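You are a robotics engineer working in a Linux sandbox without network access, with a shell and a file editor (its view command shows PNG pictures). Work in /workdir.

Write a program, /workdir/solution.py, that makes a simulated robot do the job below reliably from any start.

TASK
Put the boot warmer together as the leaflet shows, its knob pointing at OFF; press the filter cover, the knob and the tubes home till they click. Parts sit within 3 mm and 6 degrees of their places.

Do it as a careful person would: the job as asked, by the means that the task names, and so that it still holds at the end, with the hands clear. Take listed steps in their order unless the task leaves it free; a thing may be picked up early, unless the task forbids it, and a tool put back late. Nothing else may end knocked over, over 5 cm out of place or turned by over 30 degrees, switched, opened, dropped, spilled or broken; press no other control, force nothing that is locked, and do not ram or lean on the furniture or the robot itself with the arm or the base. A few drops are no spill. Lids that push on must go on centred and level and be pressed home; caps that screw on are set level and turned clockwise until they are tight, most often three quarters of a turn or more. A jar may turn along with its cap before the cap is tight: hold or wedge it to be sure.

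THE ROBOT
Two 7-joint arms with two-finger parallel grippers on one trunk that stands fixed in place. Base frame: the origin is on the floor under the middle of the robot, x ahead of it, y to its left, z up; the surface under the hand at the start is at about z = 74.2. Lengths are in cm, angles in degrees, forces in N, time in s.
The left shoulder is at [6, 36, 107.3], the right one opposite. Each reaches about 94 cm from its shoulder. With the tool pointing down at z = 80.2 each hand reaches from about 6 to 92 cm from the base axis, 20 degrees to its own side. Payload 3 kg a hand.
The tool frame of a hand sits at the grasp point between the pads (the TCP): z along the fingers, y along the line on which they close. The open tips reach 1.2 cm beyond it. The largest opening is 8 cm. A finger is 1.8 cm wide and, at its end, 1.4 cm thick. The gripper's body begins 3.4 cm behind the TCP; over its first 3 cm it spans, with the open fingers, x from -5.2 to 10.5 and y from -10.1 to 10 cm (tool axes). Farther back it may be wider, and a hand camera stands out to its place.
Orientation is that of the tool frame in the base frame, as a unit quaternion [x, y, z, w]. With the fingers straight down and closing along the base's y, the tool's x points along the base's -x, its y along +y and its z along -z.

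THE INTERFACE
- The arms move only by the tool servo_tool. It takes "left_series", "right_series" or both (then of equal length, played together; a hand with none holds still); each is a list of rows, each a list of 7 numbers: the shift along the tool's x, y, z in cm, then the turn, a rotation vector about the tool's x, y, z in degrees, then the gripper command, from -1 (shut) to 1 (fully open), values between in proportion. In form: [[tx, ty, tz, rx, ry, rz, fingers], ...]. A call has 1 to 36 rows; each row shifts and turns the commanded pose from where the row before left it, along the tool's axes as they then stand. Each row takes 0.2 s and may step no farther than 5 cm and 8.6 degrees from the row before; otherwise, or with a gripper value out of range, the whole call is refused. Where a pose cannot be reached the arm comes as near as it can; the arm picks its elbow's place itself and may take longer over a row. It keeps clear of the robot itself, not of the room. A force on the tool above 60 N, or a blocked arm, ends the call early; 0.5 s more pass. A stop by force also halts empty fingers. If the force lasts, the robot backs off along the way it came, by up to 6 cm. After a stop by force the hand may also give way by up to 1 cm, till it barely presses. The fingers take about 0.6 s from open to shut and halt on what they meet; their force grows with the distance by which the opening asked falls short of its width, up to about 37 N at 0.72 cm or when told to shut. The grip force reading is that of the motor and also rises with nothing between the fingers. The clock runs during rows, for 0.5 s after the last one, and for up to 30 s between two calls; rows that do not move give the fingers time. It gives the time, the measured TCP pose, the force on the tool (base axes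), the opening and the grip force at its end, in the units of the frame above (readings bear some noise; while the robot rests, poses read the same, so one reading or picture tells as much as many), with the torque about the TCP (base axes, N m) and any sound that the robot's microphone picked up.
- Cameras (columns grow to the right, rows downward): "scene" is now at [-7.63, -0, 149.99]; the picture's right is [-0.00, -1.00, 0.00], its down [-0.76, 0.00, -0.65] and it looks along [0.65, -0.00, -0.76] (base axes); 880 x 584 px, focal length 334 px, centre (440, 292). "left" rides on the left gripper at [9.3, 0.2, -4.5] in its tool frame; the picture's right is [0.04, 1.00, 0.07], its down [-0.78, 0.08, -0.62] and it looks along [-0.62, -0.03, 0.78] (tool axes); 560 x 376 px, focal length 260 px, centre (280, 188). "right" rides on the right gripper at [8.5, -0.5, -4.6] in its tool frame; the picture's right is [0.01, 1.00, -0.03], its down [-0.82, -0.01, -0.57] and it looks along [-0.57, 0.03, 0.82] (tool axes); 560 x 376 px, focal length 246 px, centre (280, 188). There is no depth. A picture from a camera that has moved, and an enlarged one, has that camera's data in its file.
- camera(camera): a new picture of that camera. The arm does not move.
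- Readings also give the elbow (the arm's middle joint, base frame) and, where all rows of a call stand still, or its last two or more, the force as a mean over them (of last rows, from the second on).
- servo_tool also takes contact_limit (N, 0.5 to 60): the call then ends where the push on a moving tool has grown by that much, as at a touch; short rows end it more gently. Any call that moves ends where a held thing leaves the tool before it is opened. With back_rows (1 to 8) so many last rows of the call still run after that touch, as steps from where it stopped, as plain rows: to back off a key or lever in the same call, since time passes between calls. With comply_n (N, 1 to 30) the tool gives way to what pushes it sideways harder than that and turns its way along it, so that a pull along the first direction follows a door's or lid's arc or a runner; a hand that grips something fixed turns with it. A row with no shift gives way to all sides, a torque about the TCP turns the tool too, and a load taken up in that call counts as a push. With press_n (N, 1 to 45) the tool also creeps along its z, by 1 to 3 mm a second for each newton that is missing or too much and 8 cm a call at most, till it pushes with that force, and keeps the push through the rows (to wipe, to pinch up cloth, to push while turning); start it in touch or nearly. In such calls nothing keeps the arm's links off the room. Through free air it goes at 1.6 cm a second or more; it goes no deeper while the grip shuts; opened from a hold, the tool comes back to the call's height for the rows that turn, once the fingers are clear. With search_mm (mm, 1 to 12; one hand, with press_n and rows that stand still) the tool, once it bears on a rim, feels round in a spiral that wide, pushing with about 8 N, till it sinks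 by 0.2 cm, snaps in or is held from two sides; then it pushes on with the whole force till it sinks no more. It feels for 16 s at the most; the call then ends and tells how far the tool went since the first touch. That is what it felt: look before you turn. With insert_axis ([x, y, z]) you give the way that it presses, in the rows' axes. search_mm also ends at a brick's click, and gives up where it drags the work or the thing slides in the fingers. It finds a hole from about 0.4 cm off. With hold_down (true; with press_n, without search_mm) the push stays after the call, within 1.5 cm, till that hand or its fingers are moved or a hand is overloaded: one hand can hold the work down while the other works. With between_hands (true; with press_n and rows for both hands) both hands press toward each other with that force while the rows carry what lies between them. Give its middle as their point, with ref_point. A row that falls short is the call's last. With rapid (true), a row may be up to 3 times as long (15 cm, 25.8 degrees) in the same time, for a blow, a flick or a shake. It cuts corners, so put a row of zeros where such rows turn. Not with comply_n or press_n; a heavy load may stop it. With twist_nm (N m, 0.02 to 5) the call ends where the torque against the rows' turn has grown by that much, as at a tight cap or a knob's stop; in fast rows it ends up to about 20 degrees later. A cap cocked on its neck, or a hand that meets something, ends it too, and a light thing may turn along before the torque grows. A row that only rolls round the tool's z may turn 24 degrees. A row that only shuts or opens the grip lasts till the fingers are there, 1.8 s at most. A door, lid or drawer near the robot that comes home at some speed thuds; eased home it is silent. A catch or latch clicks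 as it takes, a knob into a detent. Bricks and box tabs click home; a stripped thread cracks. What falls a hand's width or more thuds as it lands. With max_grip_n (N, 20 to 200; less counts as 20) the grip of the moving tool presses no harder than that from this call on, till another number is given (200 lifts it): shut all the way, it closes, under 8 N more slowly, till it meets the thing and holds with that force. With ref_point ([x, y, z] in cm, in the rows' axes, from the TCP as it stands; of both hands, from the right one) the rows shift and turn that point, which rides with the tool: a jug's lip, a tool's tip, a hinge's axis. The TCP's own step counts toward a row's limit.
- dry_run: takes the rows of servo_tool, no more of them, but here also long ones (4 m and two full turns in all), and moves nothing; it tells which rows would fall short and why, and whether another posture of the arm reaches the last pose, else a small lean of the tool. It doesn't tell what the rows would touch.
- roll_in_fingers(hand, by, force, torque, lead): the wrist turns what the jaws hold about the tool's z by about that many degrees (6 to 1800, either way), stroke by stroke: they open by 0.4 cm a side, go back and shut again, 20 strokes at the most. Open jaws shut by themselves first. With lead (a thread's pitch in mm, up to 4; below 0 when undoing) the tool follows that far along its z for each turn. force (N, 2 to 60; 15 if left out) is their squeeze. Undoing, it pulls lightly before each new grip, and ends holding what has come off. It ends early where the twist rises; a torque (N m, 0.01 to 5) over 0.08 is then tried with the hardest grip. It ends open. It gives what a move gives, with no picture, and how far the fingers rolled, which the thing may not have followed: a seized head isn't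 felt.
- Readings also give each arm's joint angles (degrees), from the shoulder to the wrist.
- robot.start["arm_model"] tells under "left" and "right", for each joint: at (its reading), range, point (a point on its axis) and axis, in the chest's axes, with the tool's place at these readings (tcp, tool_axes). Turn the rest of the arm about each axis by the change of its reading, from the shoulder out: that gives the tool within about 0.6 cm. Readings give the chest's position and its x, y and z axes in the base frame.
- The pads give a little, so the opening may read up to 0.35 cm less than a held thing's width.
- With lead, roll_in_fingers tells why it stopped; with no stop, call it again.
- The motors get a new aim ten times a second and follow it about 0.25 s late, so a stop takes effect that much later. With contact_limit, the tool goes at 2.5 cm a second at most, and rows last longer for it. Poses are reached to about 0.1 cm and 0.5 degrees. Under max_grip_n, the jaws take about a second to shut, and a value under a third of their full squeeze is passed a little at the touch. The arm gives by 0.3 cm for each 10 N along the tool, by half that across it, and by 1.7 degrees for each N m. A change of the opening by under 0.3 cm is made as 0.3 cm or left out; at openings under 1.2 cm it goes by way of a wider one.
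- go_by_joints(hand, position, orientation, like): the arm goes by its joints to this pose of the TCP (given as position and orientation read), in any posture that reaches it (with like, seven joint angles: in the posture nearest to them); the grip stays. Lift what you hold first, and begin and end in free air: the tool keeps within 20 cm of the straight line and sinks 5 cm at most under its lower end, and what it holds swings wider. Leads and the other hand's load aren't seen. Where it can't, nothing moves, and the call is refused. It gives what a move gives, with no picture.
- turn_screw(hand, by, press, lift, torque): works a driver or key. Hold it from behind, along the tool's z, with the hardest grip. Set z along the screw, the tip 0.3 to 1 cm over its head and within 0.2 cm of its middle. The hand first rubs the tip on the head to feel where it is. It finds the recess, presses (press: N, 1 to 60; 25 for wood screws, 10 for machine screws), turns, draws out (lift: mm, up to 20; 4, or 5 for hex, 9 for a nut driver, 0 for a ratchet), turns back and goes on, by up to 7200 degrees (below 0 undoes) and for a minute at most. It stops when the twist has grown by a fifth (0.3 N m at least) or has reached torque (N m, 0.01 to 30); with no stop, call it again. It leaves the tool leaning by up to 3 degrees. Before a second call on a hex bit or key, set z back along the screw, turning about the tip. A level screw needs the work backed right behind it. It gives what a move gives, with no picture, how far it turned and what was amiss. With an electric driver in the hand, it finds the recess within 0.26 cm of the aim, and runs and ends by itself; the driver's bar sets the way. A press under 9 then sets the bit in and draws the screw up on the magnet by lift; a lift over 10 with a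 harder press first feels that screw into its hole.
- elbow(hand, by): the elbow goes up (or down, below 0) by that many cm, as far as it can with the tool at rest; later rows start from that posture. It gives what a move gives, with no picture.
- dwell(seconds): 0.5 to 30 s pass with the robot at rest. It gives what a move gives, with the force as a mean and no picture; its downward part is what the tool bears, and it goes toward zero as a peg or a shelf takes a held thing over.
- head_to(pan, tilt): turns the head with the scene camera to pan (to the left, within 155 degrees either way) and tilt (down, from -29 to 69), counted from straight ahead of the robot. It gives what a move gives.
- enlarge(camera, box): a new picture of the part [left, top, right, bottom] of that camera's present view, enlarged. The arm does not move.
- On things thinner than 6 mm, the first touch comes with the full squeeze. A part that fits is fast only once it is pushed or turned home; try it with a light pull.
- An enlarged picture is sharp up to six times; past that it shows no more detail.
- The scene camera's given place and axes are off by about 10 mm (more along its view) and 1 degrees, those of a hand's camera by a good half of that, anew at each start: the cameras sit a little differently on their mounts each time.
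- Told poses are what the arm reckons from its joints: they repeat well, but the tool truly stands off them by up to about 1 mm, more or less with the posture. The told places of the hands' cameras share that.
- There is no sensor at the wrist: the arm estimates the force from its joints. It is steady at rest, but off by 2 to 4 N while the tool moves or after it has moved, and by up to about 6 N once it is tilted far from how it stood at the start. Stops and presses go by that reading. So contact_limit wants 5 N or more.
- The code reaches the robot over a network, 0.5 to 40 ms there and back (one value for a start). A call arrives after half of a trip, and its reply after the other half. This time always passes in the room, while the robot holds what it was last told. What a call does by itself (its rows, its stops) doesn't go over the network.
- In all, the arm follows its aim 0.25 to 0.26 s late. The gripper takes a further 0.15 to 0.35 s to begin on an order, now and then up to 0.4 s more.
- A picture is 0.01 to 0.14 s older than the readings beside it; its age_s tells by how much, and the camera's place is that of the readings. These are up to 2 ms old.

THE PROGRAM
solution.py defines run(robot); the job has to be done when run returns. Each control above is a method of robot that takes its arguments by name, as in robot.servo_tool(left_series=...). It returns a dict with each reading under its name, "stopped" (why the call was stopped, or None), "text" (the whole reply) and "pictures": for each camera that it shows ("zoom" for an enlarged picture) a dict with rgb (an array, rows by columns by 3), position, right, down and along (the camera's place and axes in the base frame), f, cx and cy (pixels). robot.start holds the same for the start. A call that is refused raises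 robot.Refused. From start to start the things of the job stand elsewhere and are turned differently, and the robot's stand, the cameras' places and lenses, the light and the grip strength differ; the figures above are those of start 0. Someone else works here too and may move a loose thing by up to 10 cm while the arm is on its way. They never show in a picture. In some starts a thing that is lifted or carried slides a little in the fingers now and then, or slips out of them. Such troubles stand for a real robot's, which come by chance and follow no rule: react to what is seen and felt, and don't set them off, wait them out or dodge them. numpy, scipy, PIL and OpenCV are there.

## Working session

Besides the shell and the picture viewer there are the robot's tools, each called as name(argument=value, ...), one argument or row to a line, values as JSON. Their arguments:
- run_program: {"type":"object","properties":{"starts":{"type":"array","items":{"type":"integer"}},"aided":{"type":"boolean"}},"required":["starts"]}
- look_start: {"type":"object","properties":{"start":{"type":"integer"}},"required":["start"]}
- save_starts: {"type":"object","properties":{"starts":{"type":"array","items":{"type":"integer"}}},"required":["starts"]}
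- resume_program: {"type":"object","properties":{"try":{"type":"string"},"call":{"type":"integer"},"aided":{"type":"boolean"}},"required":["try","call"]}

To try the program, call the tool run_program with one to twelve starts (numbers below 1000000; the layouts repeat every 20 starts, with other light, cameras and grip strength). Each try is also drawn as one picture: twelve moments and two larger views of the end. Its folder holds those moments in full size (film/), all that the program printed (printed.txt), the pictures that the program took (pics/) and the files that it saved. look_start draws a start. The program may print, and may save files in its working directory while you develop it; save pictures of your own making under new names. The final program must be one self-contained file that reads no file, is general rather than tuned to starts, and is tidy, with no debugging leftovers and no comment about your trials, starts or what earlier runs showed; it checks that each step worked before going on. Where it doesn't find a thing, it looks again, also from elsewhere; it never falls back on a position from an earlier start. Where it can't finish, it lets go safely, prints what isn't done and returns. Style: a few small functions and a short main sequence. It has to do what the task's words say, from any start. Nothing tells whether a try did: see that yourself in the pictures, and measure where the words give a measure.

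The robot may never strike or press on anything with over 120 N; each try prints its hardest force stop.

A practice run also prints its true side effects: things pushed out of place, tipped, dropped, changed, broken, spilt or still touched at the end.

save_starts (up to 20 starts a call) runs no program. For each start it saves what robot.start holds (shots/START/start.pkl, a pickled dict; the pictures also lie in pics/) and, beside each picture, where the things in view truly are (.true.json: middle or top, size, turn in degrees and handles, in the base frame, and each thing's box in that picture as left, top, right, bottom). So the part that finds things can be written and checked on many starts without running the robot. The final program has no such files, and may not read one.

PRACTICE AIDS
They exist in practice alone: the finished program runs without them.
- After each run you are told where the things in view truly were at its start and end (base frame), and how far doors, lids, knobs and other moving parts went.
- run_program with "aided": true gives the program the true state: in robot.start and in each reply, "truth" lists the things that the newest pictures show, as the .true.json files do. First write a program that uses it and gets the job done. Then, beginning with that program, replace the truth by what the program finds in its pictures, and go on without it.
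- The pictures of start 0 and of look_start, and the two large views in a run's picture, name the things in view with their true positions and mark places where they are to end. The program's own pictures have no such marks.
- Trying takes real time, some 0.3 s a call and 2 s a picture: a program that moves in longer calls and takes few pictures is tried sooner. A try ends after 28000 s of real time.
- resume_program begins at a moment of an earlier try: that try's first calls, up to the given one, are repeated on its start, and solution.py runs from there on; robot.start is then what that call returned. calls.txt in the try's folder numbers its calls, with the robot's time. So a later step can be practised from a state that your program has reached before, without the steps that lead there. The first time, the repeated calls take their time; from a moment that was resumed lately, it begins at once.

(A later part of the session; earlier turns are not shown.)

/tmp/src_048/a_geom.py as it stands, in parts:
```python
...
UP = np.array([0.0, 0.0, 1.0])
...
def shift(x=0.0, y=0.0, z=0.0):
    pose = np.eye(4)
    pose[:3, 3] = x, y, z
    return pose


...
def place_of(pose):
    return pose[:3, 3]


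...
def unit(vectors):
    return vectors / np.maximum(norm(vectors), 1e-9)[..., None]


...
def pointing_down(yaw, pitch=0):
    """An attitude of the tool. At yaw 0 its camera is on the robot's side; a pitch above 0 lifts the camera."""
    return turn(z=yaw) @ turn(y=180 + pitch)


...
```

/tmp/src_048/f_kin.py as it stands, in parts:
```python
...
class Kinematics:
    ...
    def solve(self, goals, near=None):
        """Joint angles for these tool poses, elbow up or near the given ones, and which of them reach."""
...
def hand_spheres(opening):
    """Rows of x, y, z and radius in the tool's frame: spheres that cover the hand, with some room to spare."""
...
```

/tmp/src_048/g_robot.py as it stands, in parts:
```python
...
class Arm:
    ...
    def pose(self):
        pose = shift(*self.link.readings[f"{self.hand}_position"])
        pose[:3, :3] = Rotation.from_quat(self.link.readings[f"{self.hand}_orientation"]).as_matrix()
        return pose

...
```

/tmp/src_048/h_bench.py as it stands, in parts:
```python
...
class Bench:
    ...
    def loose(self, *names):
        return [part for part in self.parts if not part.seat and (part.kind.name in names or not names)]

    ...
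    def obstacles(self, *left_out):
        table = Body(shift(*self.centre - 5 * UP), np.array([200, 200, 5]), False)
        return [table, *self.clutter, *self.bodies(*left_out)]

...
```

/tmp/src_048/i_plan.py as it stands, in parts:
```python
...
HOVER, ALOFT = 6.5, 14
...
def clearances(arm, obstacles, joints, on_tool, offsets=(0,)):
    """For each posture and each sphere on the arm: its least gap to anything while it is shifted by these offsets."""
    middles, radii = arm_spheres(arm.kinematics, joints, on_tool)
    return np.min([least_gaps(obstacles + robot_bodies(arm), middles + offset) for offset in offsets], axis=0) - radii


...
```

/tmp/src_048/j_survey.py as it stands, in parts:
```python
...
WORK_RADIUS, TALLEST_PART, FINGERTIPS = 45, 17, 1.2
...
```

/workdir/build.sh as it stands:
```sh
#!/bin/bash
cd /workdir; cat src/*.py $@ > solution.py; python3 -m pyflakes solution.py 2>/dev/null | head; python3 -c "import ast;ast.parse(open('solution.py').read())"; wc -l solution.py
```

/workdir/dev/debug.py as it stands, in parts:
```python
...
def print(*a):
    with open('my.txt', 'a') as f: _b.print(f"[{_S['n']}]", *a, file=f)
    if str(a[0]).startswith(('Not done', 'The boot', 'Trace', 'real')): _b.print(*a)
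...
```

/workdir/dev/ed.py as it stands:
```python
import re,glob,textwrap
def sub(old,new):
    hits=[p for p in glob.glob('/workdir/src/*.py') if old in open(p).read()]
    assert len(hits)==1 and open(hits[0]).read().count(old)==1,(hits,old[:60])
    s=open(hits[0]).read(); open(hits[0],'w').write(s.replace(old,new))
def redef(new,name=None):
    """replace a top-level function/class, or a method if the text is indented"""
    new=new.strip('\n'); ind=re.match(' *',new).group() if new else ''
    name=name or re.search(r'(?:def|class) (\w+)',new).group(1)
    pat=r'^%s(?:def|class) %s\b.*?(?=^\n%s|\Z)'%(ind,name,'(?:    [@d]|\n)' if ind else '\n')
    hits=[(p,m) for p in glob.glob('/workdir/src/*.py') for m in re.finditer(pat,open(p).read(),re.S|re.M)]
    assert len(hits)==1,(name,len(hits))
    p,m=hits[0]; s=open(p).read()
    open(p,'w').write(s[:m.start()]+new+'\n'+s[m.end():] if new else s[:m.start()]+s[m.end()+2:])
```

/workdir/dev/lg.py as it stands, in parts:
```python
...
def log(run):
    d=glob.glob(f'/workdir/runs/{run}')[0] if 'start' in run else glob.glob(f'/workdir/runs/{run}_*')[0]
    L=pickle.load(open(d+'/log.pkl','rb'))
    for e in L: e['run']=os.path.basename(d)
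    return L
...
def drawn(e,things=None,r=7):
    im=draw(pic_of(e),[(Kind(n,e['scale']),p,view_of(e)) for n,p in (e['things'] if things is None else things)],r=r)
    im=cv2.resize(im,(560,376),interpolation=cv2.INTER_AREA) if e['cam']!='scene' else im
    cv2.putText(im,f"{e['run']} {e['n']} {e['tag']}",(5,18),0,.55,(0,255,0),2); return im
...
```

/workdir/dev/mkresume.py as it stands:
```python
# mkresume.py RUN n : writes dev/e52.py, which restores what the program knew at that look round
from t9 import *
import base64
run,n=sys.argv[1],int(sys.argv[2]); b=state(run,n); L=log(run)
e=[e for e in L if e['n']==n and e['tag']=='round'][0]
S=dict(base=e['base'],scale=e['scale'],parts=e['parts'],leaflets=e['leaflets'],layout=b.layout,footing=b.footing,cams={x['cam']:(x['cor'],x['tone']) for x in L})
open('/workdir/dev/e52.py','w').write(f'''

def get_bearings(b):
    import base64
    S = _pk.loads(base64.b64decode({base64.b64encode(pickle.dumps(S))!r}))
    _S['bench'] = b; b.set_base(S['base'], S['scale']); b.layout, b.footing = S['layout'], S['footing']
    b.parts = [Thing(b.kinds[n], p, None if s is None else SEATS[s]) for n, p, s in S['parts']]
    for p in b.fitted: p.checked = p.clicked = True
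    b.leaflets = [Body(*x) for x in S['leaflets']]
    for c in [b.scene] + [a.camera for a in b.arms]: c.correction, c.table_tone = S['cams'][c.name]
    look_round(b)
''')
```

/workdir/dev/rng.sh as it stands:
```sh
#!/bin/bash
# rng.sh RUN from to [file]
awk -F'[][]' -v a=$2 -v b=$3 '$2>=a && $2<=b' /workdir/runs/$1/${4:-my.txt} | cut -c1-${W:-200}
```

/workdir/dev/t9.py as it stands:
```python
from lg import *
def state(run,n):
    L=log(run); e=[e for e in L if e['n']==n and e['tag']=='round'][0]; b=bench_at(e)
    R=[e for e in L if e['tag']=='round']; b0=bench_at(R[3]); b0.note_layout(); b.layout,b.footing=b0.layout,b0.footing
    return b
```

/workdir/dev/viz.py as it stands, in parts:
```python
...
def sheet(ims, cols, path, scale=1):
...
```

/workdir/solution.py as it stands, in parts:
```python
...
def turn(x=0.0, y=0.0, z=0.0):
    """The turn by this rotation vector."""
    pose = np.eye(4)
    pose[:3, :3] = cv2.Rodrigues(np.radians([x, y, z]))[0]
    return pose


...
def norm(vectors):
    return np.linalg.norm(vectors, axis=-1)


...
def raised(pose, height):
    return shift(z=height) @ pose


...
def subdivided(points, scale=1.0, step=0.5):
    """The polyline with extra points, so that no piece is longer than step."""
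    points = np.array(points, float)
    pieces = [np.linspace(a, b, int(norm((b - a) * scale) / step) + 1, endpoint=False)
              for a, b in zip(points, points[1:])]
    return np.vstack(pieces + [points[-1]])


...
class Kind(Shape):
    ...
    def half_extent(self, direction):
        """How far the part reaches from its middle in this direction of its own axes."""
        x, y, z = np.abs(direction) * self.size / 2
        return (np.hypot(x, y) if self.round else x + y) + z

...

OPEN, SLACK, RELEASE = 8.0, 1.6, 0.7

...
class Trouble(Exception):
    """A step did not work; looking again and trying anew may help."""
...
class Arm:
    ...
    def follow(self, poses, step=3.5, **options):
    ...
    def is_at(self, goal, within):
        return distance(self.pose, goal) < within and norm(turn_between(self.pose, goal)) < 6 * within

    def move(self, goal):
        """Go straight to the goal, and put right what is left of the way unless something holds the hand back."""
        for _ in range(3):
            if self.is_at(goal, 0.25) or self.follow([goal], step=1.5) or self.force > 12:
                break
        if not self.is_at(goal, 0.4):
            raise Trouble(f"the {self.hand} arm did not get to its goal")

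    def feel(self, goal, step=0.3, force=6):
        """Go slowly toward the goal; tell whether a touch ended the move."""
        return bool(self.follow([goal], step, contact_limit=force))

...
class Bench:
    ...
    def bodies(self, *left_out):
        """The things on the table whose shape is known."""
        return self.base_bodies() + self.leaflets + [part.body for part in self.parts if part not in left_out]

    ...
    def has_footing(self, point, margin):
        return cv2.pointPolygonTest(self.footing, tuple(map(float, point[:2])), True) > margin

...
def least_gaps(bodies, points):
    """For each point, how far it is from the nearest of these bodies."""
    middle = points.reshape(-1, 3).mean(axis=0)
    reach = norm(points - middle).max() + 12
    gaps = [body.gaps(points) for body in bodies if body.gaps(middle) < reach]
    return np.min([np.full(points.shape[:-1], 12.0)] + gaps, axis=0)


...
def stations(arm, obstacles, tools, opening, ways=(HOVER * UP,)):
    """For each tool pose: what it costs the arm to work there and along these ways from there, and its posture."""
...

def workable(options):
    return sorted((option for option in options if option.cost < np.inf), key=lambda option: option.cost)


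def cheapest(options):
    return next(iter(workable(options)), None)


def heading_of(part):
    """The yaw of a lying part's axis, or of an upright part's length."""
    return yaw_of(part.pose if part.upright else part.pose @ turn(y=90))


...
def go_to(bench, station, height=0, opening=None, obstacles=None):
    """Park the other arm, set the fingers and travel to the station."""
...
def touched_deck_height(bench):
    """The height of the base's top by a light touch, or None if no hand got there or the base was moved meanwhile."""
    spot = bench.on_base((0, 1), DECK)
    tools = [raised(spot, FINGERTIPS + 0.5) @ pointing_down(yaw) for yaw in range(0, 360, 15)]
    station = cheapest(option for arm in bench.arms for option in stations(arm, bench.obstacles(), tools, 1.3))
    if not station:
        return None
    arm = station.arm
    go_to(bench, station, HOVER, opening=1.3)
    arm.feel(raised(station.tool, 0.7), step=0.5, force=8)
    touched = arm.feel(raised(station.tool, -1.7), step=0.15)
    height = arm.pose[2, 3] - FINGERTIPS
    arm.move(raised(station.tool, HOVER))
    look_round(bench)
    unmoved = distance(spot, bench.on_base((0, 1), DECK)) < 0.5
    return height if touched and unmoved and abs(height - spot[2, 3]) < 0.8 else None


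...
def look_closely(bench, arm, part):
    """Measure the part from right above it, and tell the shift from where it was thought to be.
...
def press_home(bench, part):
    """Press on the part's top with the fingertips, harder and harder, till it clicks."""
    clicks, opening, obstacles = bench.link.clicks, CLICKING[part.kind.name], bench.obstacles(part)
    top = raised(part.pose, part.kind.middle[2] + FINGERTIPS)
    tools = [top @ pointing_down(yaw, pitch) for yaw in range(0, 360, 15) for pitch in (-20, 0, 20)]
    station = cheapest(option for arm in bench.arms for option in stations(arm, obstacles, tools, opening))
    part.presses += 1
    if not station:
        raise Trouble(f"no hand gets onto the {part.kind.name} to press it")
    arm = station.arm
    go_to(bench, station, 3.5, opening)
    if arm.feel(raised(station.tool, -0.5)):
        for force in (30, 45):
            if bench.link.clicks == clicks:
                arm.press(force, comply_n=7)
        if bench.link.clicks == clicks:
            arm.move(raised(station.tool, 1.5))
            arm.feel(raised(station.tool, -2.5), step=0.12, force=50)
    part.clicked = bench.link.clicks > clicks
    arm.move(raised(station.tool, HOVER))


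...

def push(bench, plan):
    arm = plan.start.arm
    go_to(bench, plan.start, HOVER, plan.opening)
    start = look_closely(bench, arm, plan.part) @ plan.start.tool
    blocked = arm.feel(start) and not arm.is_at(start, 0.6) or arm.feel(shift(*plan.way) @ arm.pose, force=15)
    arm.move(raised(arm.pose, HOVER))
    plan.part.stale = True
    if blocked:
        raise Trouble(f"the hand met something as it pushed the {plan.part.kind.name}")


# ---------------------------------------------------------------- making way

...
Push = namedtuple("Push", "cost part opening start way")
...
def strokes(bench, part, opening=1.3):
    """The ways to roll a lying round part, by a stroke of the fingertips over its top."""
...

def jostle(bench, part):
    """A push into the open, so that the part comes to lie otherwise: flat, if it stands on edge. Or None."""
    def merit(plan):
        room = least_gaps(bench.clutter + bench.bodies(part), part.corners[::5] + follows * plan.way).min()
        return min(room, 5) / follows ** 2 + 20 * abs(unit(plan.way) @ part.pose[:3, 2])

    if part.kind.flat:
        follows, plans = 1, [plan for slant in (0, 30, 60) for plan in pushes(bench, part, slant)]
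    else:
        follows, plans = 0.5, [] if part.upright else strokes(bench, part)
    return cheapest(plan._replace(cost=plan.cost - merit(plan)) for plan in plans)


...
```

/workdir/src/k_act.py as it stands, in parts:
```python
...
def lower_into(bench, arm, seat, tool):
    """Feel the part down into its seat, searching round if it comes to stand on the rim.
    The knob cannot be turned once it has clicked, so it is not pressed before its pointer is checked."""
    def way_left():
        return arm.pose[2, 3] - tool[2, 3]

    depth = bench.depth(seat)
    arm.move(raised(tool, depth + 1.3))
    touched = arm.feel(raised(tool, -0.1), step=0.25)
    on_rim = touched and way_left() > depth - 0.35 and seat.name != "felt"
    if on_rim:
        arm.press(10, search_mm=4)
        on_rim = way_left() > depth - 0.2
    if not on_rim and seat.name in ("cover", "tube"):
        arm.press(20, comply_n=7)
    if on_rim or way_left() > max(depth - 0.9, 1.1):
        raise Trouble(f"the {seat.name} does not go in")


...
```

resume_program(
  try="044_start172",
  call=150,
  aided=true,
)

```text
start 172: the program ran to its end; ended at 1358 s after 264 calls; force stops 0; side effects: none; picture: runs/050_start172/film.png
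truly, at the start (base frame, cm): boot warmer base middle [65.4, 14.9, 77.5], turned -95.0 degrees; felt filter middle [46.0, 35.6, 74.9], turned -101.0 degrees; drip cup middle [63.4, -13.2, 74.8], turned 150.0 degrees; nozzle middle [55.9, 34.9, 77.5], turned -94.0 degrees; drip cup middle [50.6, -9.4, 74.8], turned -80.0 degrees; nozzle middle [63.9, -2.2, 77.5], turned -18.0 degrees; filter cover middle [81.8, -7.7, 75.1], turned 157.0 degrees; timer knob middle [72.0, 33.6, 74.9], turned -173.0 degrees; air tube middle [71.9, 39.6, 75.7], turned -82.0 degrees; air tube middle [83.3, 4.7, 75.7], turned 169.0 degrees; worn sole brush middle [63.4, 50.4, 76.1], turned -87.0 degrees
truly, at the end (base frame, cm): boot warmer base middle [65.3, 14.9, 77.5], turned -95.0 degrees; felt filter middle [62.2, 19.4, 79.8], turned 85.0 degrees; drip cup middle [68.2, 8.7, 81.8], turned -173.0 degrees; nozzle middle [69.3, 20.4, 95.0], turned -97.0 degrees; drip cup middle [69.2, 20.3, 81.8], turned -56.0 degrees; nozzle middle [68.2, 8.8, 95.0], turned -58.0 degrees; filter cover middle [62.2, 19.4, 80.0], turned 85.0 degrees; timer knob middle [61.2, 10.5, 79.8], turned -95.0 degrees; air tube middle [69.3, 20.4, 86.0], turned 66.0 degrees; air tube middle [68.2, 8.8, 86.0], turned 132.0 degrees; thumb nut middle [46.5, 64.2, 77.4], turned -85.0 degrees; boot scraper middle [56.1, 65.1, 78.7], turned -85.0 degrees; new sole brush middle [56.1, 65.1, 76.9], turned -85.0 degrees
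truly, parts that move: light switch rocker turns from -7 (shut) to 7 (open) degrees: 7 at the start, 7 to 7 on the way, 7 at the end
The boot warmer is put together.
real 747 s, cpu 266
```

```bash
cd /workdir && dev/sum.sh 049; dev/sum.sh 050; ./build.sh; cat > dev/tubes.py <<'EOF'
from lg import *
for run in sys.argv[1:]:
    last=None
    for e in log(run):
        if e['tag']=='round':
            T=[(*t['centre'][:2],t['yaw']) for t in e['truth'] if t['name']=='air tube' and t['centre'][2]<78]
            if T!=last: print(e['n'],T)
            last=T
EOF
cd dev; python3 tubes.py 049 050
```

```text
== 049_start166
4:cupL15>away 18:nozR0>away !34 no way was found to take the tube. !39 no way was found to take the tube. !43 no way was found to take the tube. !48 no way was found to take the tube. !52 no way was found to take the tube. !56 no way was found to take the tube. !60 no way was found to take the tube. !65 no way was found to take the tube. !69 no way was found to take the tube. !73 no way was found to take the tube. !77 no way was found to take the tube. !82 no way was found to take the tube. !86 no way was found to take the tube. !90 no way was found to take the tube. !95 no way was found to take the tube. !99 no way was found to take the tube. !103 no way was found to take the tube. !107 no way was found to take the tube. 109 Not done: a tube is not fitted; a cup is not fitted; a cup is not fitted; a nozzle is not fitted; a nozzle is not fitted 110 VERDICT ['tube 12.10 0', 'cup 20.84 0', 'cup 26.85 0', 'nozzle 35.62 0', 'nozzle 28.34 0'] clicks 0 110 real 845 s, cpu 502
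== 050_start172
<4 bad [tube err [-1.34 -0.27  0.07]]> !6 no way was found to take the tube. 8:PUSH tube [-6.88 -1.3   0.  ] 20:PUSH tube [-2.97 -0.42  0.  ] 32:PUSH tube [-2.97 -0.42  0.  ] !37 the hand met something as it pushed the tube. 43:PUSH tube [-6.98 -0.58  0.  ] 55:PUSH tube [ -0.28 -16.    -0.  ] !60 the tube does not lie as it was seen. <66 missing [tube]> 69:PUSH tube [-6.91 -1.14  0.  ] 80:PUSH tube [-0.54  2.95  0.  ] !94 no way was found to take the tube. 96:PUSH tube [-3.93 -0.72  0.  ] 110:tubL17 ok 139:PUSH tube [-2.99 -0.19  0.  ] 151:tubR45  ok 193:cupL0 ok 211:cupR0 ok 229:nozL0 ok 245:nozR0 ok 263 The boot warmer is put together. 264 VERDICT [] clicks 2 264 real 747 s, cpu 266
2023 solution.py
4 [(84.5, -9.2, -14.0)]
4 [(71.9, 39.6, -82.0), (86.6, 7.2, 11.0)]
20 [(71.9, 39.6, -82.0), (86.7, 7.3, 10.0)]
55 [(71.9, 39.6, -82.0), (86.5, 7.4, 10.0)]
80 [(71.9, 39.6, -82.0), (84.2, 7.1, 10.0)]
92 [(71.9, 39.6, -82.0), (83.8, 8.8, 10.0)]
110 [(71.9, 39.6, -82.0), (82.7, 8.6, 10.0)]
125 [(82.7, 8.6, 10.0)]
149 [(75.8, 7.3, 10.0)]
168 []
```

```bash
cd /workdir; for r in "8 16" "20 27" "32 37" "43 50" "69 76" "96 104"; do W=200 dev/rng.sh 050_start172 $r | grep "close\|PUSH"; W=220 dev/rng.sh 050_start172 $r mycalls.txt | grep contact | sed 's/hand): the force on the tool changed by as much as was asked/TOUCH/'; done; cd dev; python3 - <<'EOF'
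from t9 import *
for e in log('050_start172'):
    if e['tag']=='close' and e['n']<105: print(e['n'],e['cam'],'z',e['tool'][:3,2],'y',e['tool'][:3,1],e['width'])
b=state('049_start166',[e['n'] for e in log('049_start166') if e['tag']=='round'][4]); part=b.loose('tube')[0]; print(place_of(part.pose))
axis, (radius, _, half_length) = part.pose[:3, 2], part.kind.size / 2
ang=[(yaw, pitch) for yaw in range(0, 360, 15) for pitch in range(-45, 61, 15)]
tips = [pointing_down(*a) for a in ang]
tips = [tip @ shift(0.9 * np.sign(round(tip[2, 0], 2)), 0, -FINGERTIPS) for tip in tips]
way=4*unit(np.cross(axis,UP)); way*=-np.sign(way[0])
top = place_of(part.pose) + (radius - 0.4) * UP - 0.5 * unit(way)
for arm in b.arms:
  for share in (-.7,0,.7):
    T=np.array([shift(*top + share * half_length * axis) @ tip for tip in tips])
    j,ok=arm.kinematics.solve(T); ok2=arm.kinematics.solve(shift(0,0,HOVER)@T,j)[1]
    g0=clearances(arm,b.obstacles(part),j,hand_spheres(1.3)); g1=clearances(arm,b.obstacles(part),j,hand_spheres(1.3),[0,way,HOVER*UP,way+HOVER*UP])
    k=np.argsort(-np.where(ok&ok2,g1.min(1),-99))[:3]
    print(arm.hand,(top+share*half_length*axis)[:2],ok.sum(),(ok&ok2).sum(),[(ang[i],g0[i].min().round(1).item(),g1[i].min().round(1).item(),int(g1[i].argmin())) for i in k if ok[i]])
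EOF
```

```text
[8] PUSH tube [-6.88 -1.3   0.  ]
[11]  close s0.82 moved [0.07 0.19 0.1 ] err [0.01 0.2  0.17] tilt 91.7/90
[12] t=528.2 servo_tool l {'contact_limit': 6}  [] pos [86.71, 12.35, 78.71] F [0.8, -0.8, 0.7] w 1.3
[13] t=533.5 servo_tool l {'contact_limit': 15}  [] pos [79.73, 11.07, 78.73] F [0.4, -1.9, -0.3] w 1.3
[20] PUSH tube [-2.97 -0.42  0.  ]
[24]  close s0.59 moved [1.29 0.22 0.  ] err [-0.1  -0.1   0.07] tilt 90.0/90
[25] t=581.0 servo_tool l {'contact_limit': 6}  [] pos [88.69, 10.55, 79.07] F [0.3, -1.5, 0.3] w 5.52left hand out of reach, approached as far as the arm can: row 19 (row 19: the arm is stretched; short by 0.4 c
[26] t=583.7 servo_tool l {'contact_limit': 15}  [] pos [85.65, 10.12, 79.08] F [1.1, -1.1, 0.4] w 5.52
[32] PUSH tube [-2.97 -0.42  0.  ]
[35]  close s0.86 moved [ 1.42  0.27 -0.16] err [ 0.02 -0.04 -0.09] tilt 91.4/90
[36] t=630.9 servo_tool l {'contact_limit': 6} TOUCH [] pos [88.99, 10.52, 78.41] F [1.3, -2.2, 0.3] w 5.52left hand out of reach, approached as far as the arm can: 
[43] PUSH tube [-6.98 -0.58  0.  ]
[46]  close s0.84 moved [0.59 0.1  0.  ] err [-0.06 -0.08  0.07] tilt 90.0/90
[47] t=688.9 servo_tool l {'contact_limit': 6} TOUCH [] pos [86.81, 12.05, 78.72] F [0.6, -1.2, 0.2] w 1.33
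[48] t=694.2 servo_tool l {'contact_limit': 15}  [] pos [79.93, 11.57, 78.74] F [-0.1, -2.1, 0.1] w 1.33
[69] PUSH tube [-6.91 -1.14  0.  ]
[71]  close s0.84 moved [-0.02 -0.    0.  ] err [-0.07  0.02  0.07] tilt 90.0/90
[72] t=795.4 servo_tool l {'contact_limit': 6}  [] pos [86.74, 12.27, 78.7] F [-0.4, -1.7, 2.7] w 1.26
[73] t=800.8 servo_tool l {'contact_limit': 15}  [] pos [79.74, 11.12, 78.52] F [1.1, -0.5, -0.2] w 1.26
[96] PUSH tube [-3.93 -0.72  0.  ]
[100]  close s0.79 moved [-0.04 -0.04  0.  ] err [-0.08 -0.    0.07] tilt 90.0/90
[101] t=951.0 servo_tool l {'contact_limit': 6}  [] pos [83.93, 13.69, 78.71] F [-1.0, -0.1, 3.9] w 1.25
[102] t=954.4 servo_tool l {'contact_limit': 15}  [] pos [79.92, 12.97, 78.62] F [-1.1, -1.2, 3.8] w 1.26
11 left z [ 0.48  0.13 -0.87] y [ 0.26 -0.97  0.  ] 1.3
24 left z [ 0.41  0.05 -0.91] y [-0.13  0.99 -0.  ] 5.52
35 left z [ 0.4   0.06 -0.91] y [-0.14  0.99 -0.  ] 5.52
46 left z [ 0.25 -0.07 -0.97] y [ 0.26  0.97 -0.  ] 1.33
60 left z [ 0.5   0.29 -0.81] y [ 0.5  -0.87 -0.  ] 5.53
71 left z [ 0.25 -0.07 -0.97] y [ 0.26  0.97 -0.01] 1.26
83 right z [ 0.4   0.07 -0.91] y [-0.18  0.98 -0.  ] 5.57
100 left z [ 0.25 -0.07 -0.96] y [0.26 0.97 0.  ] 1.26
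[85.07 -9.06 74.96]
left [ 84.32 -14.15] 0 0 []
left [85.55 -9.18] 0 0 []
left [86.79 -4.2 ] 0 0 []
right [ 84.32 -14.15] 64 64 [((180, 30), -0.5, -0.5, 55), ((225, 45), 0.3, -1.0, 39), ((195, 30), -1.5, -1.5, 55)]
right [85.55 -9.18] 42 41 [((225, 45), -1.9, -1.9, 54), ((225, 60), 0.0, -2.1, 32), ((240, 60), -2.2, -2.2, 19)]
right [86.79 -4.2 ] 24 23 [((240, 60), -3.1, -3.1, 19), ((240, 45), -3.2, -3.2, 31), ((60, -45), -3.2, -3.2, 8)]
```

```bash
cd /workdir/dev && python3 - <<'EOF'
from ed import *
redef('''def pushes_from(bench, part, starts, opening, direction):
    """The pushes in this direction, ever longer, that can begin at one of these stations."""
    others, corners = bench.clutter + bench.bodies(part), part.corners[::5]
    room = min(0.3, least_gaps(others, corners).min() - 0.1)
    for way in np.outer([3, 4.5, 7, 11, 16, 21], direction):
        swept = corners + subdivided([0 * way, way], step=2)[1:, None]
        if least_gaps(others, swept).min() < room or not bench.has_footing(place_of(part.pose) + way, 0.3):
            break
        starts, ways = workable(starts), (way, way + HOVER * UP)
        starts = [option for arm in bench.arms if (tools := [start.tool for start in starts if start.arm is arm])
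                  for option in stations(arm, bench.obstacles(part), tools, opening, ways)]
        if start := cheapest(starts):
            yield Push(start.cost + norm(way) / 3, part, opening, start, way)


def pushes(bench, part, slant=0):
    """The ways to push a part along or across its length, or at this slant to that, with the fingertips."""
    heading = heading_of(part) + slant
    along, across, _ = axes = turn(z=heading)[:3, :3].T
    half_length, half_width, half_height = (part.kind.half_extent(axis @ part.pose[:3, :3]) for axis in axes)
    opening = float(np.clip(half_length - 1.5, NARROW, OPEN))
    sides = (along, half_length + opening / 2 + 2.8, [0]), (across, half_width + 1.4, [-opening / 2, 0, opening / 2])
    for sign, (axis, reach, offsets) in itertools.product((1, -1), sides):
        behind = place_of(part.pose) - sign * axis * reach
        tools = [shift(*behind + offset * along + level * UP) @ pointing_down(heading + yaw, pitch)
                 for offset, level, yaw, pitch
                 in itertools.product(offsets, (0.8, half_height + 0.2), (90, 270), range(-24, 25, 6))]
        yield from pushes_from(bench, part, either_arm(bench, bench.obstacles(), tools, opening), opening, sign * axis)
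''','pushes')
redef('''def strokes(bench, part):
    """The ways to roll a lying round part, by a short stroke of a fingertip over its top."""
    axis, (radius, _, half_length) = part.pose[:3, 2], part.kind.size / 2
    leans = [pointing_down(yaw, pitch) @ turn(x=roll)
             for yaw, pitch, roll in itertools.product(range(0, 360, 15), range(-45, 61, 15), (-20, 0, 20))]
    on_tip = [lean @ shift(*np.sign(lean[2, :3].round(2)) * [0.8, NARROW / 2 + 1.2, FINGERTIPS]) for lean in leans]
    for across in np.outer([1, -1], unit(np.cross(axis, UP))):
        top = place_of(part.pose) + (radius - 0.8) * UP - 0.5 * across
        tools = [shift(*top + share * half_length * axis) @ lean for share in (-0.75, 0, 0.75) for lean in on_tip]
        starts = either_arm(bench, bench.obstacles(part), tools, NARROW)
        yield from itertools.islice(pushes_from(bench, part, starts, NARROW, across), 2)
''')
redef('''def jostle(bench, part):
    """A push into the open, so that the part comes to lie otherwise: flat, if it stands on edge. Or None."""
    def merit(plan):
        room = least_gaps(bench.clutter + bench.bodies(part), part.corners[::5] + plan.way).min()
        return min(room, 5 if part.kind.flat else 10) + 20 * abs(unit(plan.way) @ part.pose[:3, 2])

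    if part.kind.flat:
        plans = [plan for slant in (0, 30, 60) for plan in pushes(bench, part, slant)]
    else:
        plans = [] if part.upright else strokes(bench, part)
    return cheapest(plan._replace(cost=plan.cost - merit(plan)) for plan in plans)
''')
redef('''def push(bench, plan):
    """Push the part from its side, or bear lightly on it and roll it if the fingertips come down on its top."""
    arm = plan.start.arm
    go_to(bench, plan.start, HOVER, plan.opening)
    start = look_closely(bench, arm, plan.part) @ plan.start.tool
    first = raised(arm.pose, -0.3) if arm.feel(start) else start
    blocked = not arm.is_at(start, 1.1) or arm.follow([first, shift(*plan.way) @ first], step=0.3, contact_limit=20)
    arm.move(raised(arm.pose, HOVER))
    plan.part.stale = True
    if blocked:
        raise Trouble(f"the hand met something as it pushed the {plan.part.kind.name}")
''')
sub("OPEN, SLACK, RELEASE = 8.0, 1.6, 0.7","OPEN, NARROW, SLACK, RELEASE = 8.0, 1.3, 1.6, 0.7")
sub('''def workable(options):''','''def either_arm(bench, obstacles, tools, opening):
    return (option for arm in bench.arms for option in stations(arm, obstacles, tools, opening))


def workable(options):''')
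sub("cheapest(option for arm in bench.arms for option in stations(arm, bench.obstacles(), tools, 1.3))","cheapest(either_arm(bench, bench.obstacles(), tools, NARROW))")
sub("go_to(bench, station, HOVER, opening=1.3)","go_to(bench, station, HOVER, NARROW)")
sub("cheapest(option for arm in bench.arms for option in stations(arm, obstacles, tools, opening))","cheapest(either_arm(bench, obstacles, tools, opening))")
EOF
cd ..; ./build.sh; python3 -m pyflakes solution.py; awk 'length>120{print FILENAME": "FNR}' src/*.py; cd dev; python3 - <<'EOF'
from t9 import *
b=state('049_start166',[e['n'] for e in log('049_start166') if e['tag']=='round'][4]); part=b.loose('tube')[0]; t=time.time()
for p in strokes(b,part): print(p.way,p.cost,p.start.arm.hand,p.start.tool[:3].T)
print(time.time()-t)
EOF
python3 mkresume.py 048_start166 195 && cd .. && ./build.sh dev/debug.py dev/e52.py
```

```text
2034 solution.py
[-2.91  0.72 -0.  ] 3.7924975204550573 right [[ -0.97   0.26  -0.  ]
 [  0.24   0.91   0.34]
 [  0.09   0.33  -0.94]
 [ 84.58 -13.23  77.68]]
3.3105573654174805
2161 solution.py
python3.13: No module named pyflakes
```

resume_program(
  try="048_start166",
  call=195,
  aided=true,
)

```text
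start 166: the program ran to its end; ended at 1234 s after 198 calls; force stops 0; side effects: none; picture: runs/051_start166/film.png
truly, at the start (base frame, cm): boot warmer base middle [65.6, -13.8, 76.7], turned -79.0 degrees; felt filter middle [52.4, 1.4, 74.0], turned -59.0 degrees; drip cup middle [82.3, 11.1, 74.0], turned -63.0 degrees; nozzle middle [64.2, 2.9, 76.7], turned -158.0 degrees; drip cup middle [72.1, -44.9, 74.0], turned -111.0 degrees; nozzle middle [48.1, -30.5, 76.7], turned -119.0 degrees; filter cover middle [63.1, -42.2, 74.3], turned 111.0 degrees; timer knob middle [82.8, -25.9, 74.0], turned 25.0 degrees; air tube middle [81.6, -8.5, 74.9], turned -17.0 degrees; air tube middle [66.4, -31.3, 74.9], turned -104.0 degrees; worn sole brush middle [70.9, 22.1, 75.2], turned -70.0 degrees; thumb nut middle [55.6, 34.5, 76.5], turned -68.0 degrees; boot scraper middle [64.5, 38.0, 77.8], turned -68.0 degrees; new sole brush middle [64.5, 38.0, 76.0], turned -68.0 degrees; leaflet middle [97.4, -19.5, 86.2], turned -93.0 degrees; thumb nut middle [73.5, 41.6, 76.5], turned -68.0 degrees
truly, at the end (base frame, cm): boot warmer base middle [65.8, -13.9, 76.7], turned -81.0 degrees; felt filter middle [61.5, -10.2, 79.1], turned -81.0 degrees; drip cup middle [70.2, -19.3, 81.2], turned -170.0 degrees; nozzle middle [70.3, -19.3, 94.9], turned -148.0 degrees; drip cup middle [68.4, -7.3, 81.2], turned -80.0 degrees; nozzle middle [68.3, -7.4, 94.9], turned -98.0 degrees; filter cover middle [61.4, -10.2, 79.4], turned 99.0 degrees; timer knob middle [62.7, -19.4, 79.1], turned -81.0 degrees; air tube middle [70.2, -19.3, 85.6], turned 116.0 degrees; air tube middle [68.3, -7.4, 85.6], turned -171.0 degrees
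truly, parts that move: light switch rocker turns from -7 (shut) to 7 (open) degrees: 7 at the start, 7 to 7 on the way, 7 at the end
The boot warmer is put together.
real 622 s, cpu 114
```

```bash
cd /workdir && ./build.sh && cd dev && python3 mkresume.py 044_start172 150 && cd .. && ./build.sh dev/debug.py dev/e52.py
```

```text
2034 solution.py
2161 solution.py
```

resume_program(
  try="044_start172",
  call=150,
  aided=true,
)

```text
start 172: the program ran to its end; ended at 881 s after 156 calls; force stops 0; side effects: none; picture: runs/052_start172/film.png
truly, at the start (base frame, cm): boot warmer base middle [65.4, 14.9, 77.5], turned -95.0 degrees; felt filter middle [46.0, 35.6, 74.9], turned -101.0 degrees; drip cup middle [63.4, -13.2, 74.8], turned 150.0 degrees; nozzle middle [55.9, 34.9, 77.5], turned -94.0 degrees; drip cup middle [50.6, -9.4, 74.8], turned -80.0 degrees; nozzle middle [63.9, -2.2, 77.5], turned -18.0 degrees; filter cover middle [81.8, -7.7, 75.1], turned 157.0 degrees; timer knob middle [72.0, 33.6, 74.9], turned -173.0 degrees; air tube middle [71.9, 39.6, 75.7], turned -82.0 degrees; air tube middle [83.3, 4.7, 75.7], turned 169.0 degrees; worn sole brush middle [63.4, 50.4, 76.1], turned -87.0 degrees
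truly, at the end (base frame, cm): boot warmer base middle [65.4, 14.9, 77.5], turned -95.0 degrees; felt filter middle [62.2, 19.4, 79.8], turned 85.0 degrees; drip cup middle [68.2, 8.7, 81.8], turned 172.0 degrees; nozzle middle [69.3, 20.3, 95.0], turned -112.0 degrees; drip cup middle [69.2, 20.4, 81.8], turned -7.0 degrees; nozzle middle [68.2, 8.8, 95.0], turned -16.0 degrees; filter cover middle [62.2, 19.4, 80.0], turned 85.0 degrees; timer knob middle [61.2, 10.5, 79.8], turned -95.0 degrees; air tube middle [69.3, 20.4, 86.0], turned 69.0 degrees; air tube middle [68.2, 8.8, 86.0], turned 8.0 degrees; thumb nut middle [46.5, 64.2, 77.4], turned -85.0 degrees; boot scraper middle [56.1, 65.1, 78.7], turned -85.0 degrees; new sole brush middle [56.1, 65.1, 76.9], turned -85.0 degrees
truly, parts that move: light switch rocker turns from -7 (shut) to 7 (open) degrees: 7 at the start, 7 to 7 on the way, 7 at the end
The boot warmer is put together.
real 366 s, cpu 71
```

```bash
cd /workdir && dev/sum.sh 051; dev/sum.sh 052; ./build.sh; cd dev; python3 tubes.py 051 052
```

```text
== 051_start166
4:cupL15>away 19:nozR0>away !36 no way was found to take the tube. 38:PUSH tube [-2.91  0.72 -0.  ] <49 missing [tube]> !53 no way was found to take the tube. 55:PUSH tube [-2.91  0.72 -0.  ] 69:tubL33 srch !92 the tube does not go in. !94 the tube has to be taken anew. 102:tubL33 ok 132:cupR0 srch ok 151:cupR0 srch ok 167:nozR0 ok 182:nozR0 ok 197 The boot warmer is put together. 198 VERDICT [] clicks 1 198 real 622 s, cpu 114
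== 052_start172
<4 bad [tube err [-1.34 -0.27  0.07]]> !6 no way was found to take the tube. 8:PUSH tube [-4.42 -0.84  0.  ] 20:tubL17 ok 47:tubR40  ok 88:cupL0 ok 105:cupR0 ok 122:nozL0 ok 137:nozR0 ok 155 The boot warmer is put together. 156 VERDICT [] clicks 2 156 real 366 s, cpu 71
2034 solution.py
4 [(84.5, -9.2, -14.0)]
49 [(81.3, -8.4, 166.0)]
67 [(78.9, -7.8, 166.0)]
85 []
102 [(79.4, -8.1, 167.0)]
116 []
4 [(71.9, 39.6, -82.0), (86.6, 7.2, 11.0)]
20 [(71.9, 39.6, -82.0), (79.7, 5.9, -169.0)]
33 [(79.7, 5.9, -169.0)]
62 []
```

```bash
cd /workdir; F='s/hand): the force on the tool changed by as much as was asked/TOUCH/'; W=200 dev/rng.sh 051_start166 69 152 | grep -v "go_by\|sighted\|seat s0.00"; W=260 dev/rng.sh 051_start166 88 93 mycalls.txt | sed "$F"; echo; W=200 dev/rng.sh 048_start183 191 322 | grep -v "go_by\|sighted\|seat s0.00";  W=260 dev/rng.sh 048_start183 214 220 mycalls.txt | sed "$F"
```

```text
[69] above []
[69] PICK tube left cost 16.7 lean 33 [79.44 -7.72 74.96] to seat
[73]  close s0.68 moved [-0.48 -0.28  0.  ] err [ 0.06 -0.2   0.06] tilt 90.0/90
[79]  hold s0.76 w 3.34 slid [-0.18  0.06  0.11] [0.28 0.04 0.49] err [-0.   -0.14 -0.39] tilt 0.5/180
[88]  hold s0.76 w 3.34 slid [-0.06  0.   -0.13] [-0.01 -0.06 -0.07] err [-0.43 -0.18 -0.37] tilt 0.2/177
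[92] ! servo_tool l {'press_n': 10, 'search_mm': 4}  [] pos [70.16, -19.15, 93.0] F [0.4, 0.3, 10.1] w 3.34
[92]  lowered [ 0.35 -0.    2.09]
[92] Setback: the tube does not go in.
[94] Setback: the tube has to be taken anew.
[102] PICK tube left cost 16.2 lean 33 [79.16 -8.   74.99] to seat
[105]  close s0.68 moved [ 0.3 -0.1  0. ] err [ 0.07 -0.    0.09] tilt 89.8/90
[111]  hold s0.73 w 3.32 slid [-0.31  0.09  0.04] [-0.01  0.01 -0.06] err [-0.05 -0.08 -0.04] tilt 0.1/180
[119]  hold s0.87 w 3.32 slid [-0.16  0.03  0.11] [-0.01 -0.06 -0.06] err [-0.06 -0.12 -0.22] tilt 0.1/180
[123] ! servo_tool l {'press_n': 20}  ['heard: snap'] pos [69.8, -19.22, 90.89] F [-4.2, 1.5, 18.8] w 3.32
[123]  lowered [-0.1  -0.08 -0.3 ]
[132]  inspect True
[132] PICK cup right cost 1.7 lean 0 [53.81  6.22 74.04] to seat
[135]  close s0.91 moved [-0.13  0.16  0.  ] err [-0.02  0.18  0.04] tilt 0.1/0
[141]  hold s0.74 w 5.61 slid [-0.06  0.06  0.06] [-0.02 -0.08 -0.  ] err [ 0.03  0.2  -0.01] tilt 0.3/0
[144] ! servo_tool r {'press_n': 10, 'search_mm': 4}  [] pos [70.63, -19.01, 89.63] F [-5.6, 1.1, 10.0] w 5.48
[144]  lowered [ 0.42  0.16 -0.37]
[151]  inspect True
[151] PICK cup right cost 1.7 lean 0 [ 72.06 -44.62  74.03] to seat
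[88] t=None enlarge left
[89] t=None enlarge left
[90] t=919.3 servo_tool l {}  [] pos [69.71, -19.15, 94.36] F [0.8, -2.4, 3.2] w 3.34
[91] t=921.6 servo_tool l {'contact_limit': 6} TOUCH [] pos [69.75, -19.2, 93.11] F [-0.1, -1.4, 1.9] w 3.34
[92] t=938.7 servo_tool l {'press_n': 10, 'search_mm': 4}  [] pos [70.16, -19.15, 93.0] F [0.4, 0.3, 10.1] w 3.34the left tool went since the first touch: [0.42, 0.06, -0.09]
[93] t=940.0 servo_tool l {}  [] pos [69.76, -19.14, 97.11] F [1.6, -1.8, 2.6] w 3.34

[191]  inspect True
[191] PICK tube left cost 10.6 lean 15 [76.85 11.16 75.2 ] to seat
[194]  close s0.64 moved [ 0.21 -0.17  0.  ] err [-0.04 -0.01  0.1 ] tilt 90.0/90
[201]  hold s0.59 w 3.48 slid [-0.09  0.01  0.04] [ 0.   -0.03  0.  ] err [-0.08 -0.06 -0.15] tilt 179.7/0
[211]  hold s0.39 w 3.48 slid [-0.15  0.01  0.12] [-0.01 -7.15 -0.05] err [-0.12 -0.03 -0.29] tilt 172.7/4
[214]  hold s0.56 w 3.48 slid [-0.01  0.02 -0.01] [-0.    0.05 -0.01] err [-0.1   0.01 -0.29] tilt 179.6/3
[218]  lowered [-0.06 -0.14  1.77]
[218] Setback: the tube does not go in.
[220] Setback: the tube has to be taken anew.
[228] PICK tube left cost 10.5 lean 15 [77.1  10.95 75.3 ] to seat
[232]  close s0.66 moved [-0.15  0.18  0.  ] err [-0.05 -0.07  0.2 ] tilt 89.2/90
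[236] ! servo_tool l {} stopped in row 5 (left hand): the held thing left the tool ['heard: thud'] pos [77.01, 11.16, 81.82] F [0.6, -0.2, 2.8] w 0.58
[237] Setback: the tube slipped.
[241] PICK tube left cost 14.9 lean 15 [77.18 11.55 75.2 ] to seat
[244]  close s0.64 moved [-1.64  1.24  0.  ] err [-1.76  1.29  0.1 ] tilt 90.0/90
[244] Setback: the tube does not lie as it was seen.
[248] look_round missing [] bad ['tube err [-1.76  1.29  0.1 ] tilt 90.0/90'] clutter 8
[248] PICK tube left cost 17.3 lean 0 [75.54 12.79 75.2 ] to seat
[252]  close s0.73 moved [ 1.74 -1.37  0.  ] err [-0.02 -0.09  0.1 ] tilt 90.0/90
[252] Setback: the tube does not lie as it was seen.
[256] PICK tube left cost 18.0 lean 17 [77.28 11.41 75.2 ] to seat
[259]  close s0.63 moved [0.06 0.   0.  ] err [ 0.04 -0.08  0.1 ] tilt 90.0/90
[264] ! servo_tool l {} stopped in row 12 (left hand): the held thing left the tool ['heard: thud'] pos [78.03, 1.25, 95.81] F [0.1, 2.8, 1.7] w 0.0
[265] Setback: the tube slipped.
[269] look_round missing [] bad ['tube err [-1.37 -0.12  0.1 ] tilt 90.0/90'] clutter 7
[269] PUSH tube [-3.2  -6.22  0.  ]
[272]  close s0.89 moved [1.32 0.22 0.  ] err [-0.06  0.1   0.1 ] tilt 90.0/90
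[280] look_round missing [] bad ['tube err [-1.37 -0.1   0.2 ] tilt 90.0/90'] clutter 6
[280] PICK tube left cost 9.7 lean 45 [83.83  0.8  75.2 ] to seat
[284]  close s0.71 moved [1.35 0.08 0.  ] err [-0.01 -0.03  0.2 ] tilt 90.0/90
[290]  hold s0.86 w 3.47 slid [-0.2   0.    0.07] [ 0.02 -0.03 -0.1 ] err [-0.08 -0.05  0.06] tilt 179.8/0
[298]  hold s0.91 w 3.47 slid [ 0.05 -0.02  0.  ] [ 0.01 -0.   -0.03] err [-0.01  0.01  0.05] tilt 179.9/0
[302] ! servo_tool l {'press_n': 10, 'search_mm': 4}  [] pos [69.35, -22.9, 91.36] F [2.5, 0.8, 10.8] w 3.47
[303]  lowered [-0.21 -0.29  0.11]
[316] ! servo_tool r {'press_n': 45}  ['heard: snap'] pos [69.75, -22.74, 94.71] F [-4.2, -1.3, 45.4] w 2.02
[318]  pressed True
[318]  inspect False
[322]  inspect True
[322] PICK cup right cost 2.0 lean 0 [ 48.38 -14.5   74.26] to seat
[214] t=None enlarge left
[215] t=None enlarge left
[216] t=638.4 servo_tool l {}  [] pos [69.38, -22.74, 89.73] F [0.1, 0.9, 3.3] w 3.48
[217] t=640.9 servo_tool l {'contact_limit': 6} TOUCH [] pos [69.36, -22.81, 87.99] F [-0.9, 2.4, 3.5] w 3.48
[218] t=643.8 servo_tool l {'press_n': 20}  [] pos [69.35, -22.89, 87.98] F [-4.6, 2.3, 18.6] w 3.48
[219] t=645.1 servo_tool l {}  [] pos [69.48, -22.63, 91.78] F [-1.4, 0.8, 1.1] w 3.48
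[220] t=645.9 servo_tool l {}  [] pos [69.48, -22.75, 92.94] F [-0.7, 1.7, 1.1] w 3.48
```

```bash
cd /workdir/dev && python3 - <<'EOF'
from ed import *
sub("way_left() > depth - 0.35 and","way_left() > 0.58 * depth and")
sub("max(depth - 0.9, 1.1)","max(0.58 * depth, 1.1)")
EOF
cd ..; ./build.sh; F='s/hand): the force on the tool changed by as much as was asked/TOUCH/'; W=200 dev/rng.sh 048_start185 48 120 | grep -v "go_by\|sighted\|seat s"; W=260 dev/rng.sh 048_start185 104 112 mycalls.txt | sed "$F";  W=200 dev/rng.sh 048_start184 67 100 | grep -v "go_by\|sighted\|seat s"; cd dev; python3 - <<'EOF'
from lg import *
ims=[drawn(e) for run,a,b in (('048_start185',50,60),('048_start185',103,112),('048_start184',68,80),('048_start183',242,245)) for e in log(run) if a<=e['n']<=b and e['cam']!='scene']
sheet(ims,3,'/tmp/v.png')
EOF
```

```text
2034 solution.py
[48] look_round missing [] bad [] clutter 8
[48] PICK felt right cost 0.7 lean 0 [45.54 21.86 75.54] to seat
[51]  close s0.91 moved [0.11 0.   0.  ] err [-0.04 -0.04  0.04] tilt 0.0/0 yaw 0.2
[57]  hold s0.00 w 3.3 slid [0. 0. 0.] [0. 0. 0.] err [ 0.07 -0.04 -0.11] tilt 0.0/2 yaw 0.4
[60] Setback: the felt does not sit well in the fingers.
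[64] look_round missing [] bad [] clutter 7
[64] PICK felt right cost 0.7 lean 0 [45.62 21.8  75.54] to seat
[67]  close s0.91 moved [ 0.1  -0.04  0.  ] err [-0.07 -0.14  0.04] tilt 0.0/0 yaw 0.8
[73]  hold s0.59 w 3.31 slid [-0.   -0.06  0.  ] [ 0.32 -0.02 -0.53] err [ 0.07 -0.08 -0.1 ] tilt 0.4/2 yaw 0.3
[76]  hold s0.67 w 3.31 slid [-0.01  0.01  0.  ] [-1.27 -0.12  0.22] err [-0.16 -0.13 -0.09] tilt 1.0/2 yaw 0.3
[78]  lowered [ 0.07  0.04 -0.11]
[83]  inspect True
[83] PICK cover right cost 3.4 lean 0 [ 56.53 -14.75  75.77] to seat
[86]  close s0.97 moved [0.03 0.06 0.  ] err [-0.04  0.01  0.07] tilt 0.0/0 yaw 0.1
[92]  hold s0.92 w 6.6 slid [-0.03  0.01  0.01] [-0.02 -0.07  0.06] err [-0.02  0.03  0.01] tilt 0.2/0 yaw 0.2
[95] ! servo_tool r {'press_n': 10, 'search_mm': 4} ht hand): it sank and bears again, or is held from two sides ['heard: snap'] pos [54.57, -1.24, 81.24] F [0.2, 0.1, -0.3] w 6.6
[96]  lowered [ 0.07 -0.04  0.02]
[102]  inspect True
[102] PICK knob right cost 3.7 lean 0 [54.1  22.2  75.53] to seat
[106]  close s0.77 moved [0.04 0.06 0.  ] err [-0.06  0.06  0.03] tilt 0.0/0 yaw -0.9
[111] Setback: the fingers missed the knob.
[116] PICK knob right cost 3.5 lean 0 [44.49 23.88 75.53] to seat
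[120]  close s0.77 moved [0.02 0.06 0.  ] err [0.   0.03 0.03] tilt 0.0/0 yaw -0.6
[104] t=303.1 servo_tool r {}  [] pos [53.86, 22.3, 82.81] F [-1.1, -0.8, 0.0] w 4.41
[105] t=303.8 servo_tool r {}  [] pos [54.07, 22.16, 82.7] F [-1.5, 0.1, 0.1] w 4.41
[106] t=None enlarge right
[107] t=305.5 servo_tool r {}  [] pos [54.19, 22.27, 81.79] F [-0.1, -0.3, 0.7] w 4.41
[108] t=308.4 servo_tool r {'contact_limit': 8}  [] pos [54.15, 22.27, 76.26] F [-0.6, -1.1, 1.3] w 4.41
[109] t=309.9 servo_tool r {}  [] pos [54.15, 22.27, 76.22] F [-0.7, -1.0, 1.1] w 0.0
[110] t=311.5 servo_tool r {}  [] pos [54.15, 22.27, 76.22] F [-0.7, -0.8, 1.1] w 4.37
[111] t=313.0 servo_tool r {}  [] pos [54.17, 22.24, 82.68] F [-1.0, -0.7, -0.1] w 4.37
[112] t=320.7 servo_tool r {}  [] pos [49.64, -45.46, 114.16] F [-0.7, -0.6, -0.4] w 4.37
[67] look_round missing [] bad [] clutter 10
[67] PICK felt left cost 3.9 lean 22 [78.95 10.94 74.62] to seat
[71]  close s0.84 moved [0.06 0.01 0.  ] err [0.02 0.05 0.02] tilt 0.0/0 yaw -0.4
[77]  hold s0.21 w 3.57 slid [0. 0. 0.] [0. 0. 0.] err [0.12 0.18 0.8 ] tilt 0.1/52 yaw -2.3
[80] Setback: the felt does not sit well in the fingers.
[84] look_round missing [] bad [] clutter 10
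[84] PICK felt left cost 3.9 lean 22 [78.77 10.62 74.62] to seat
[87]  close s0.83 moved [-0.08  0.02  0.  ] err [-0.01 -0.06  0.02] tilt 0.0/0 yaw -0.4
[93]  hold s0.67 w 3.57 slid [ 0.01 -0.01 -0.  ] [ 2.08 -0.   -0.55] err [-0.01 -0.03 -0.09] tilt 2.2/5 yaw -0.5
[96]  hold s0.74 w 3.57 slid [-0.06 -0.06  0.02] [ 7.22 -0.02 -1.65] err [ 0.03 -0.19  0.04] tilt 7.0/10 yaw -1.6
[98]  hold s0.84 w 3.57 slid [-0.1   0.    0.04] [ 1.75 -0.03 -0.46] err [ 0.2  -0.09  0.06] tilt 1.7/3 yaw -1.7
[100]  lowered [-0.02  0.01  0.03]
```

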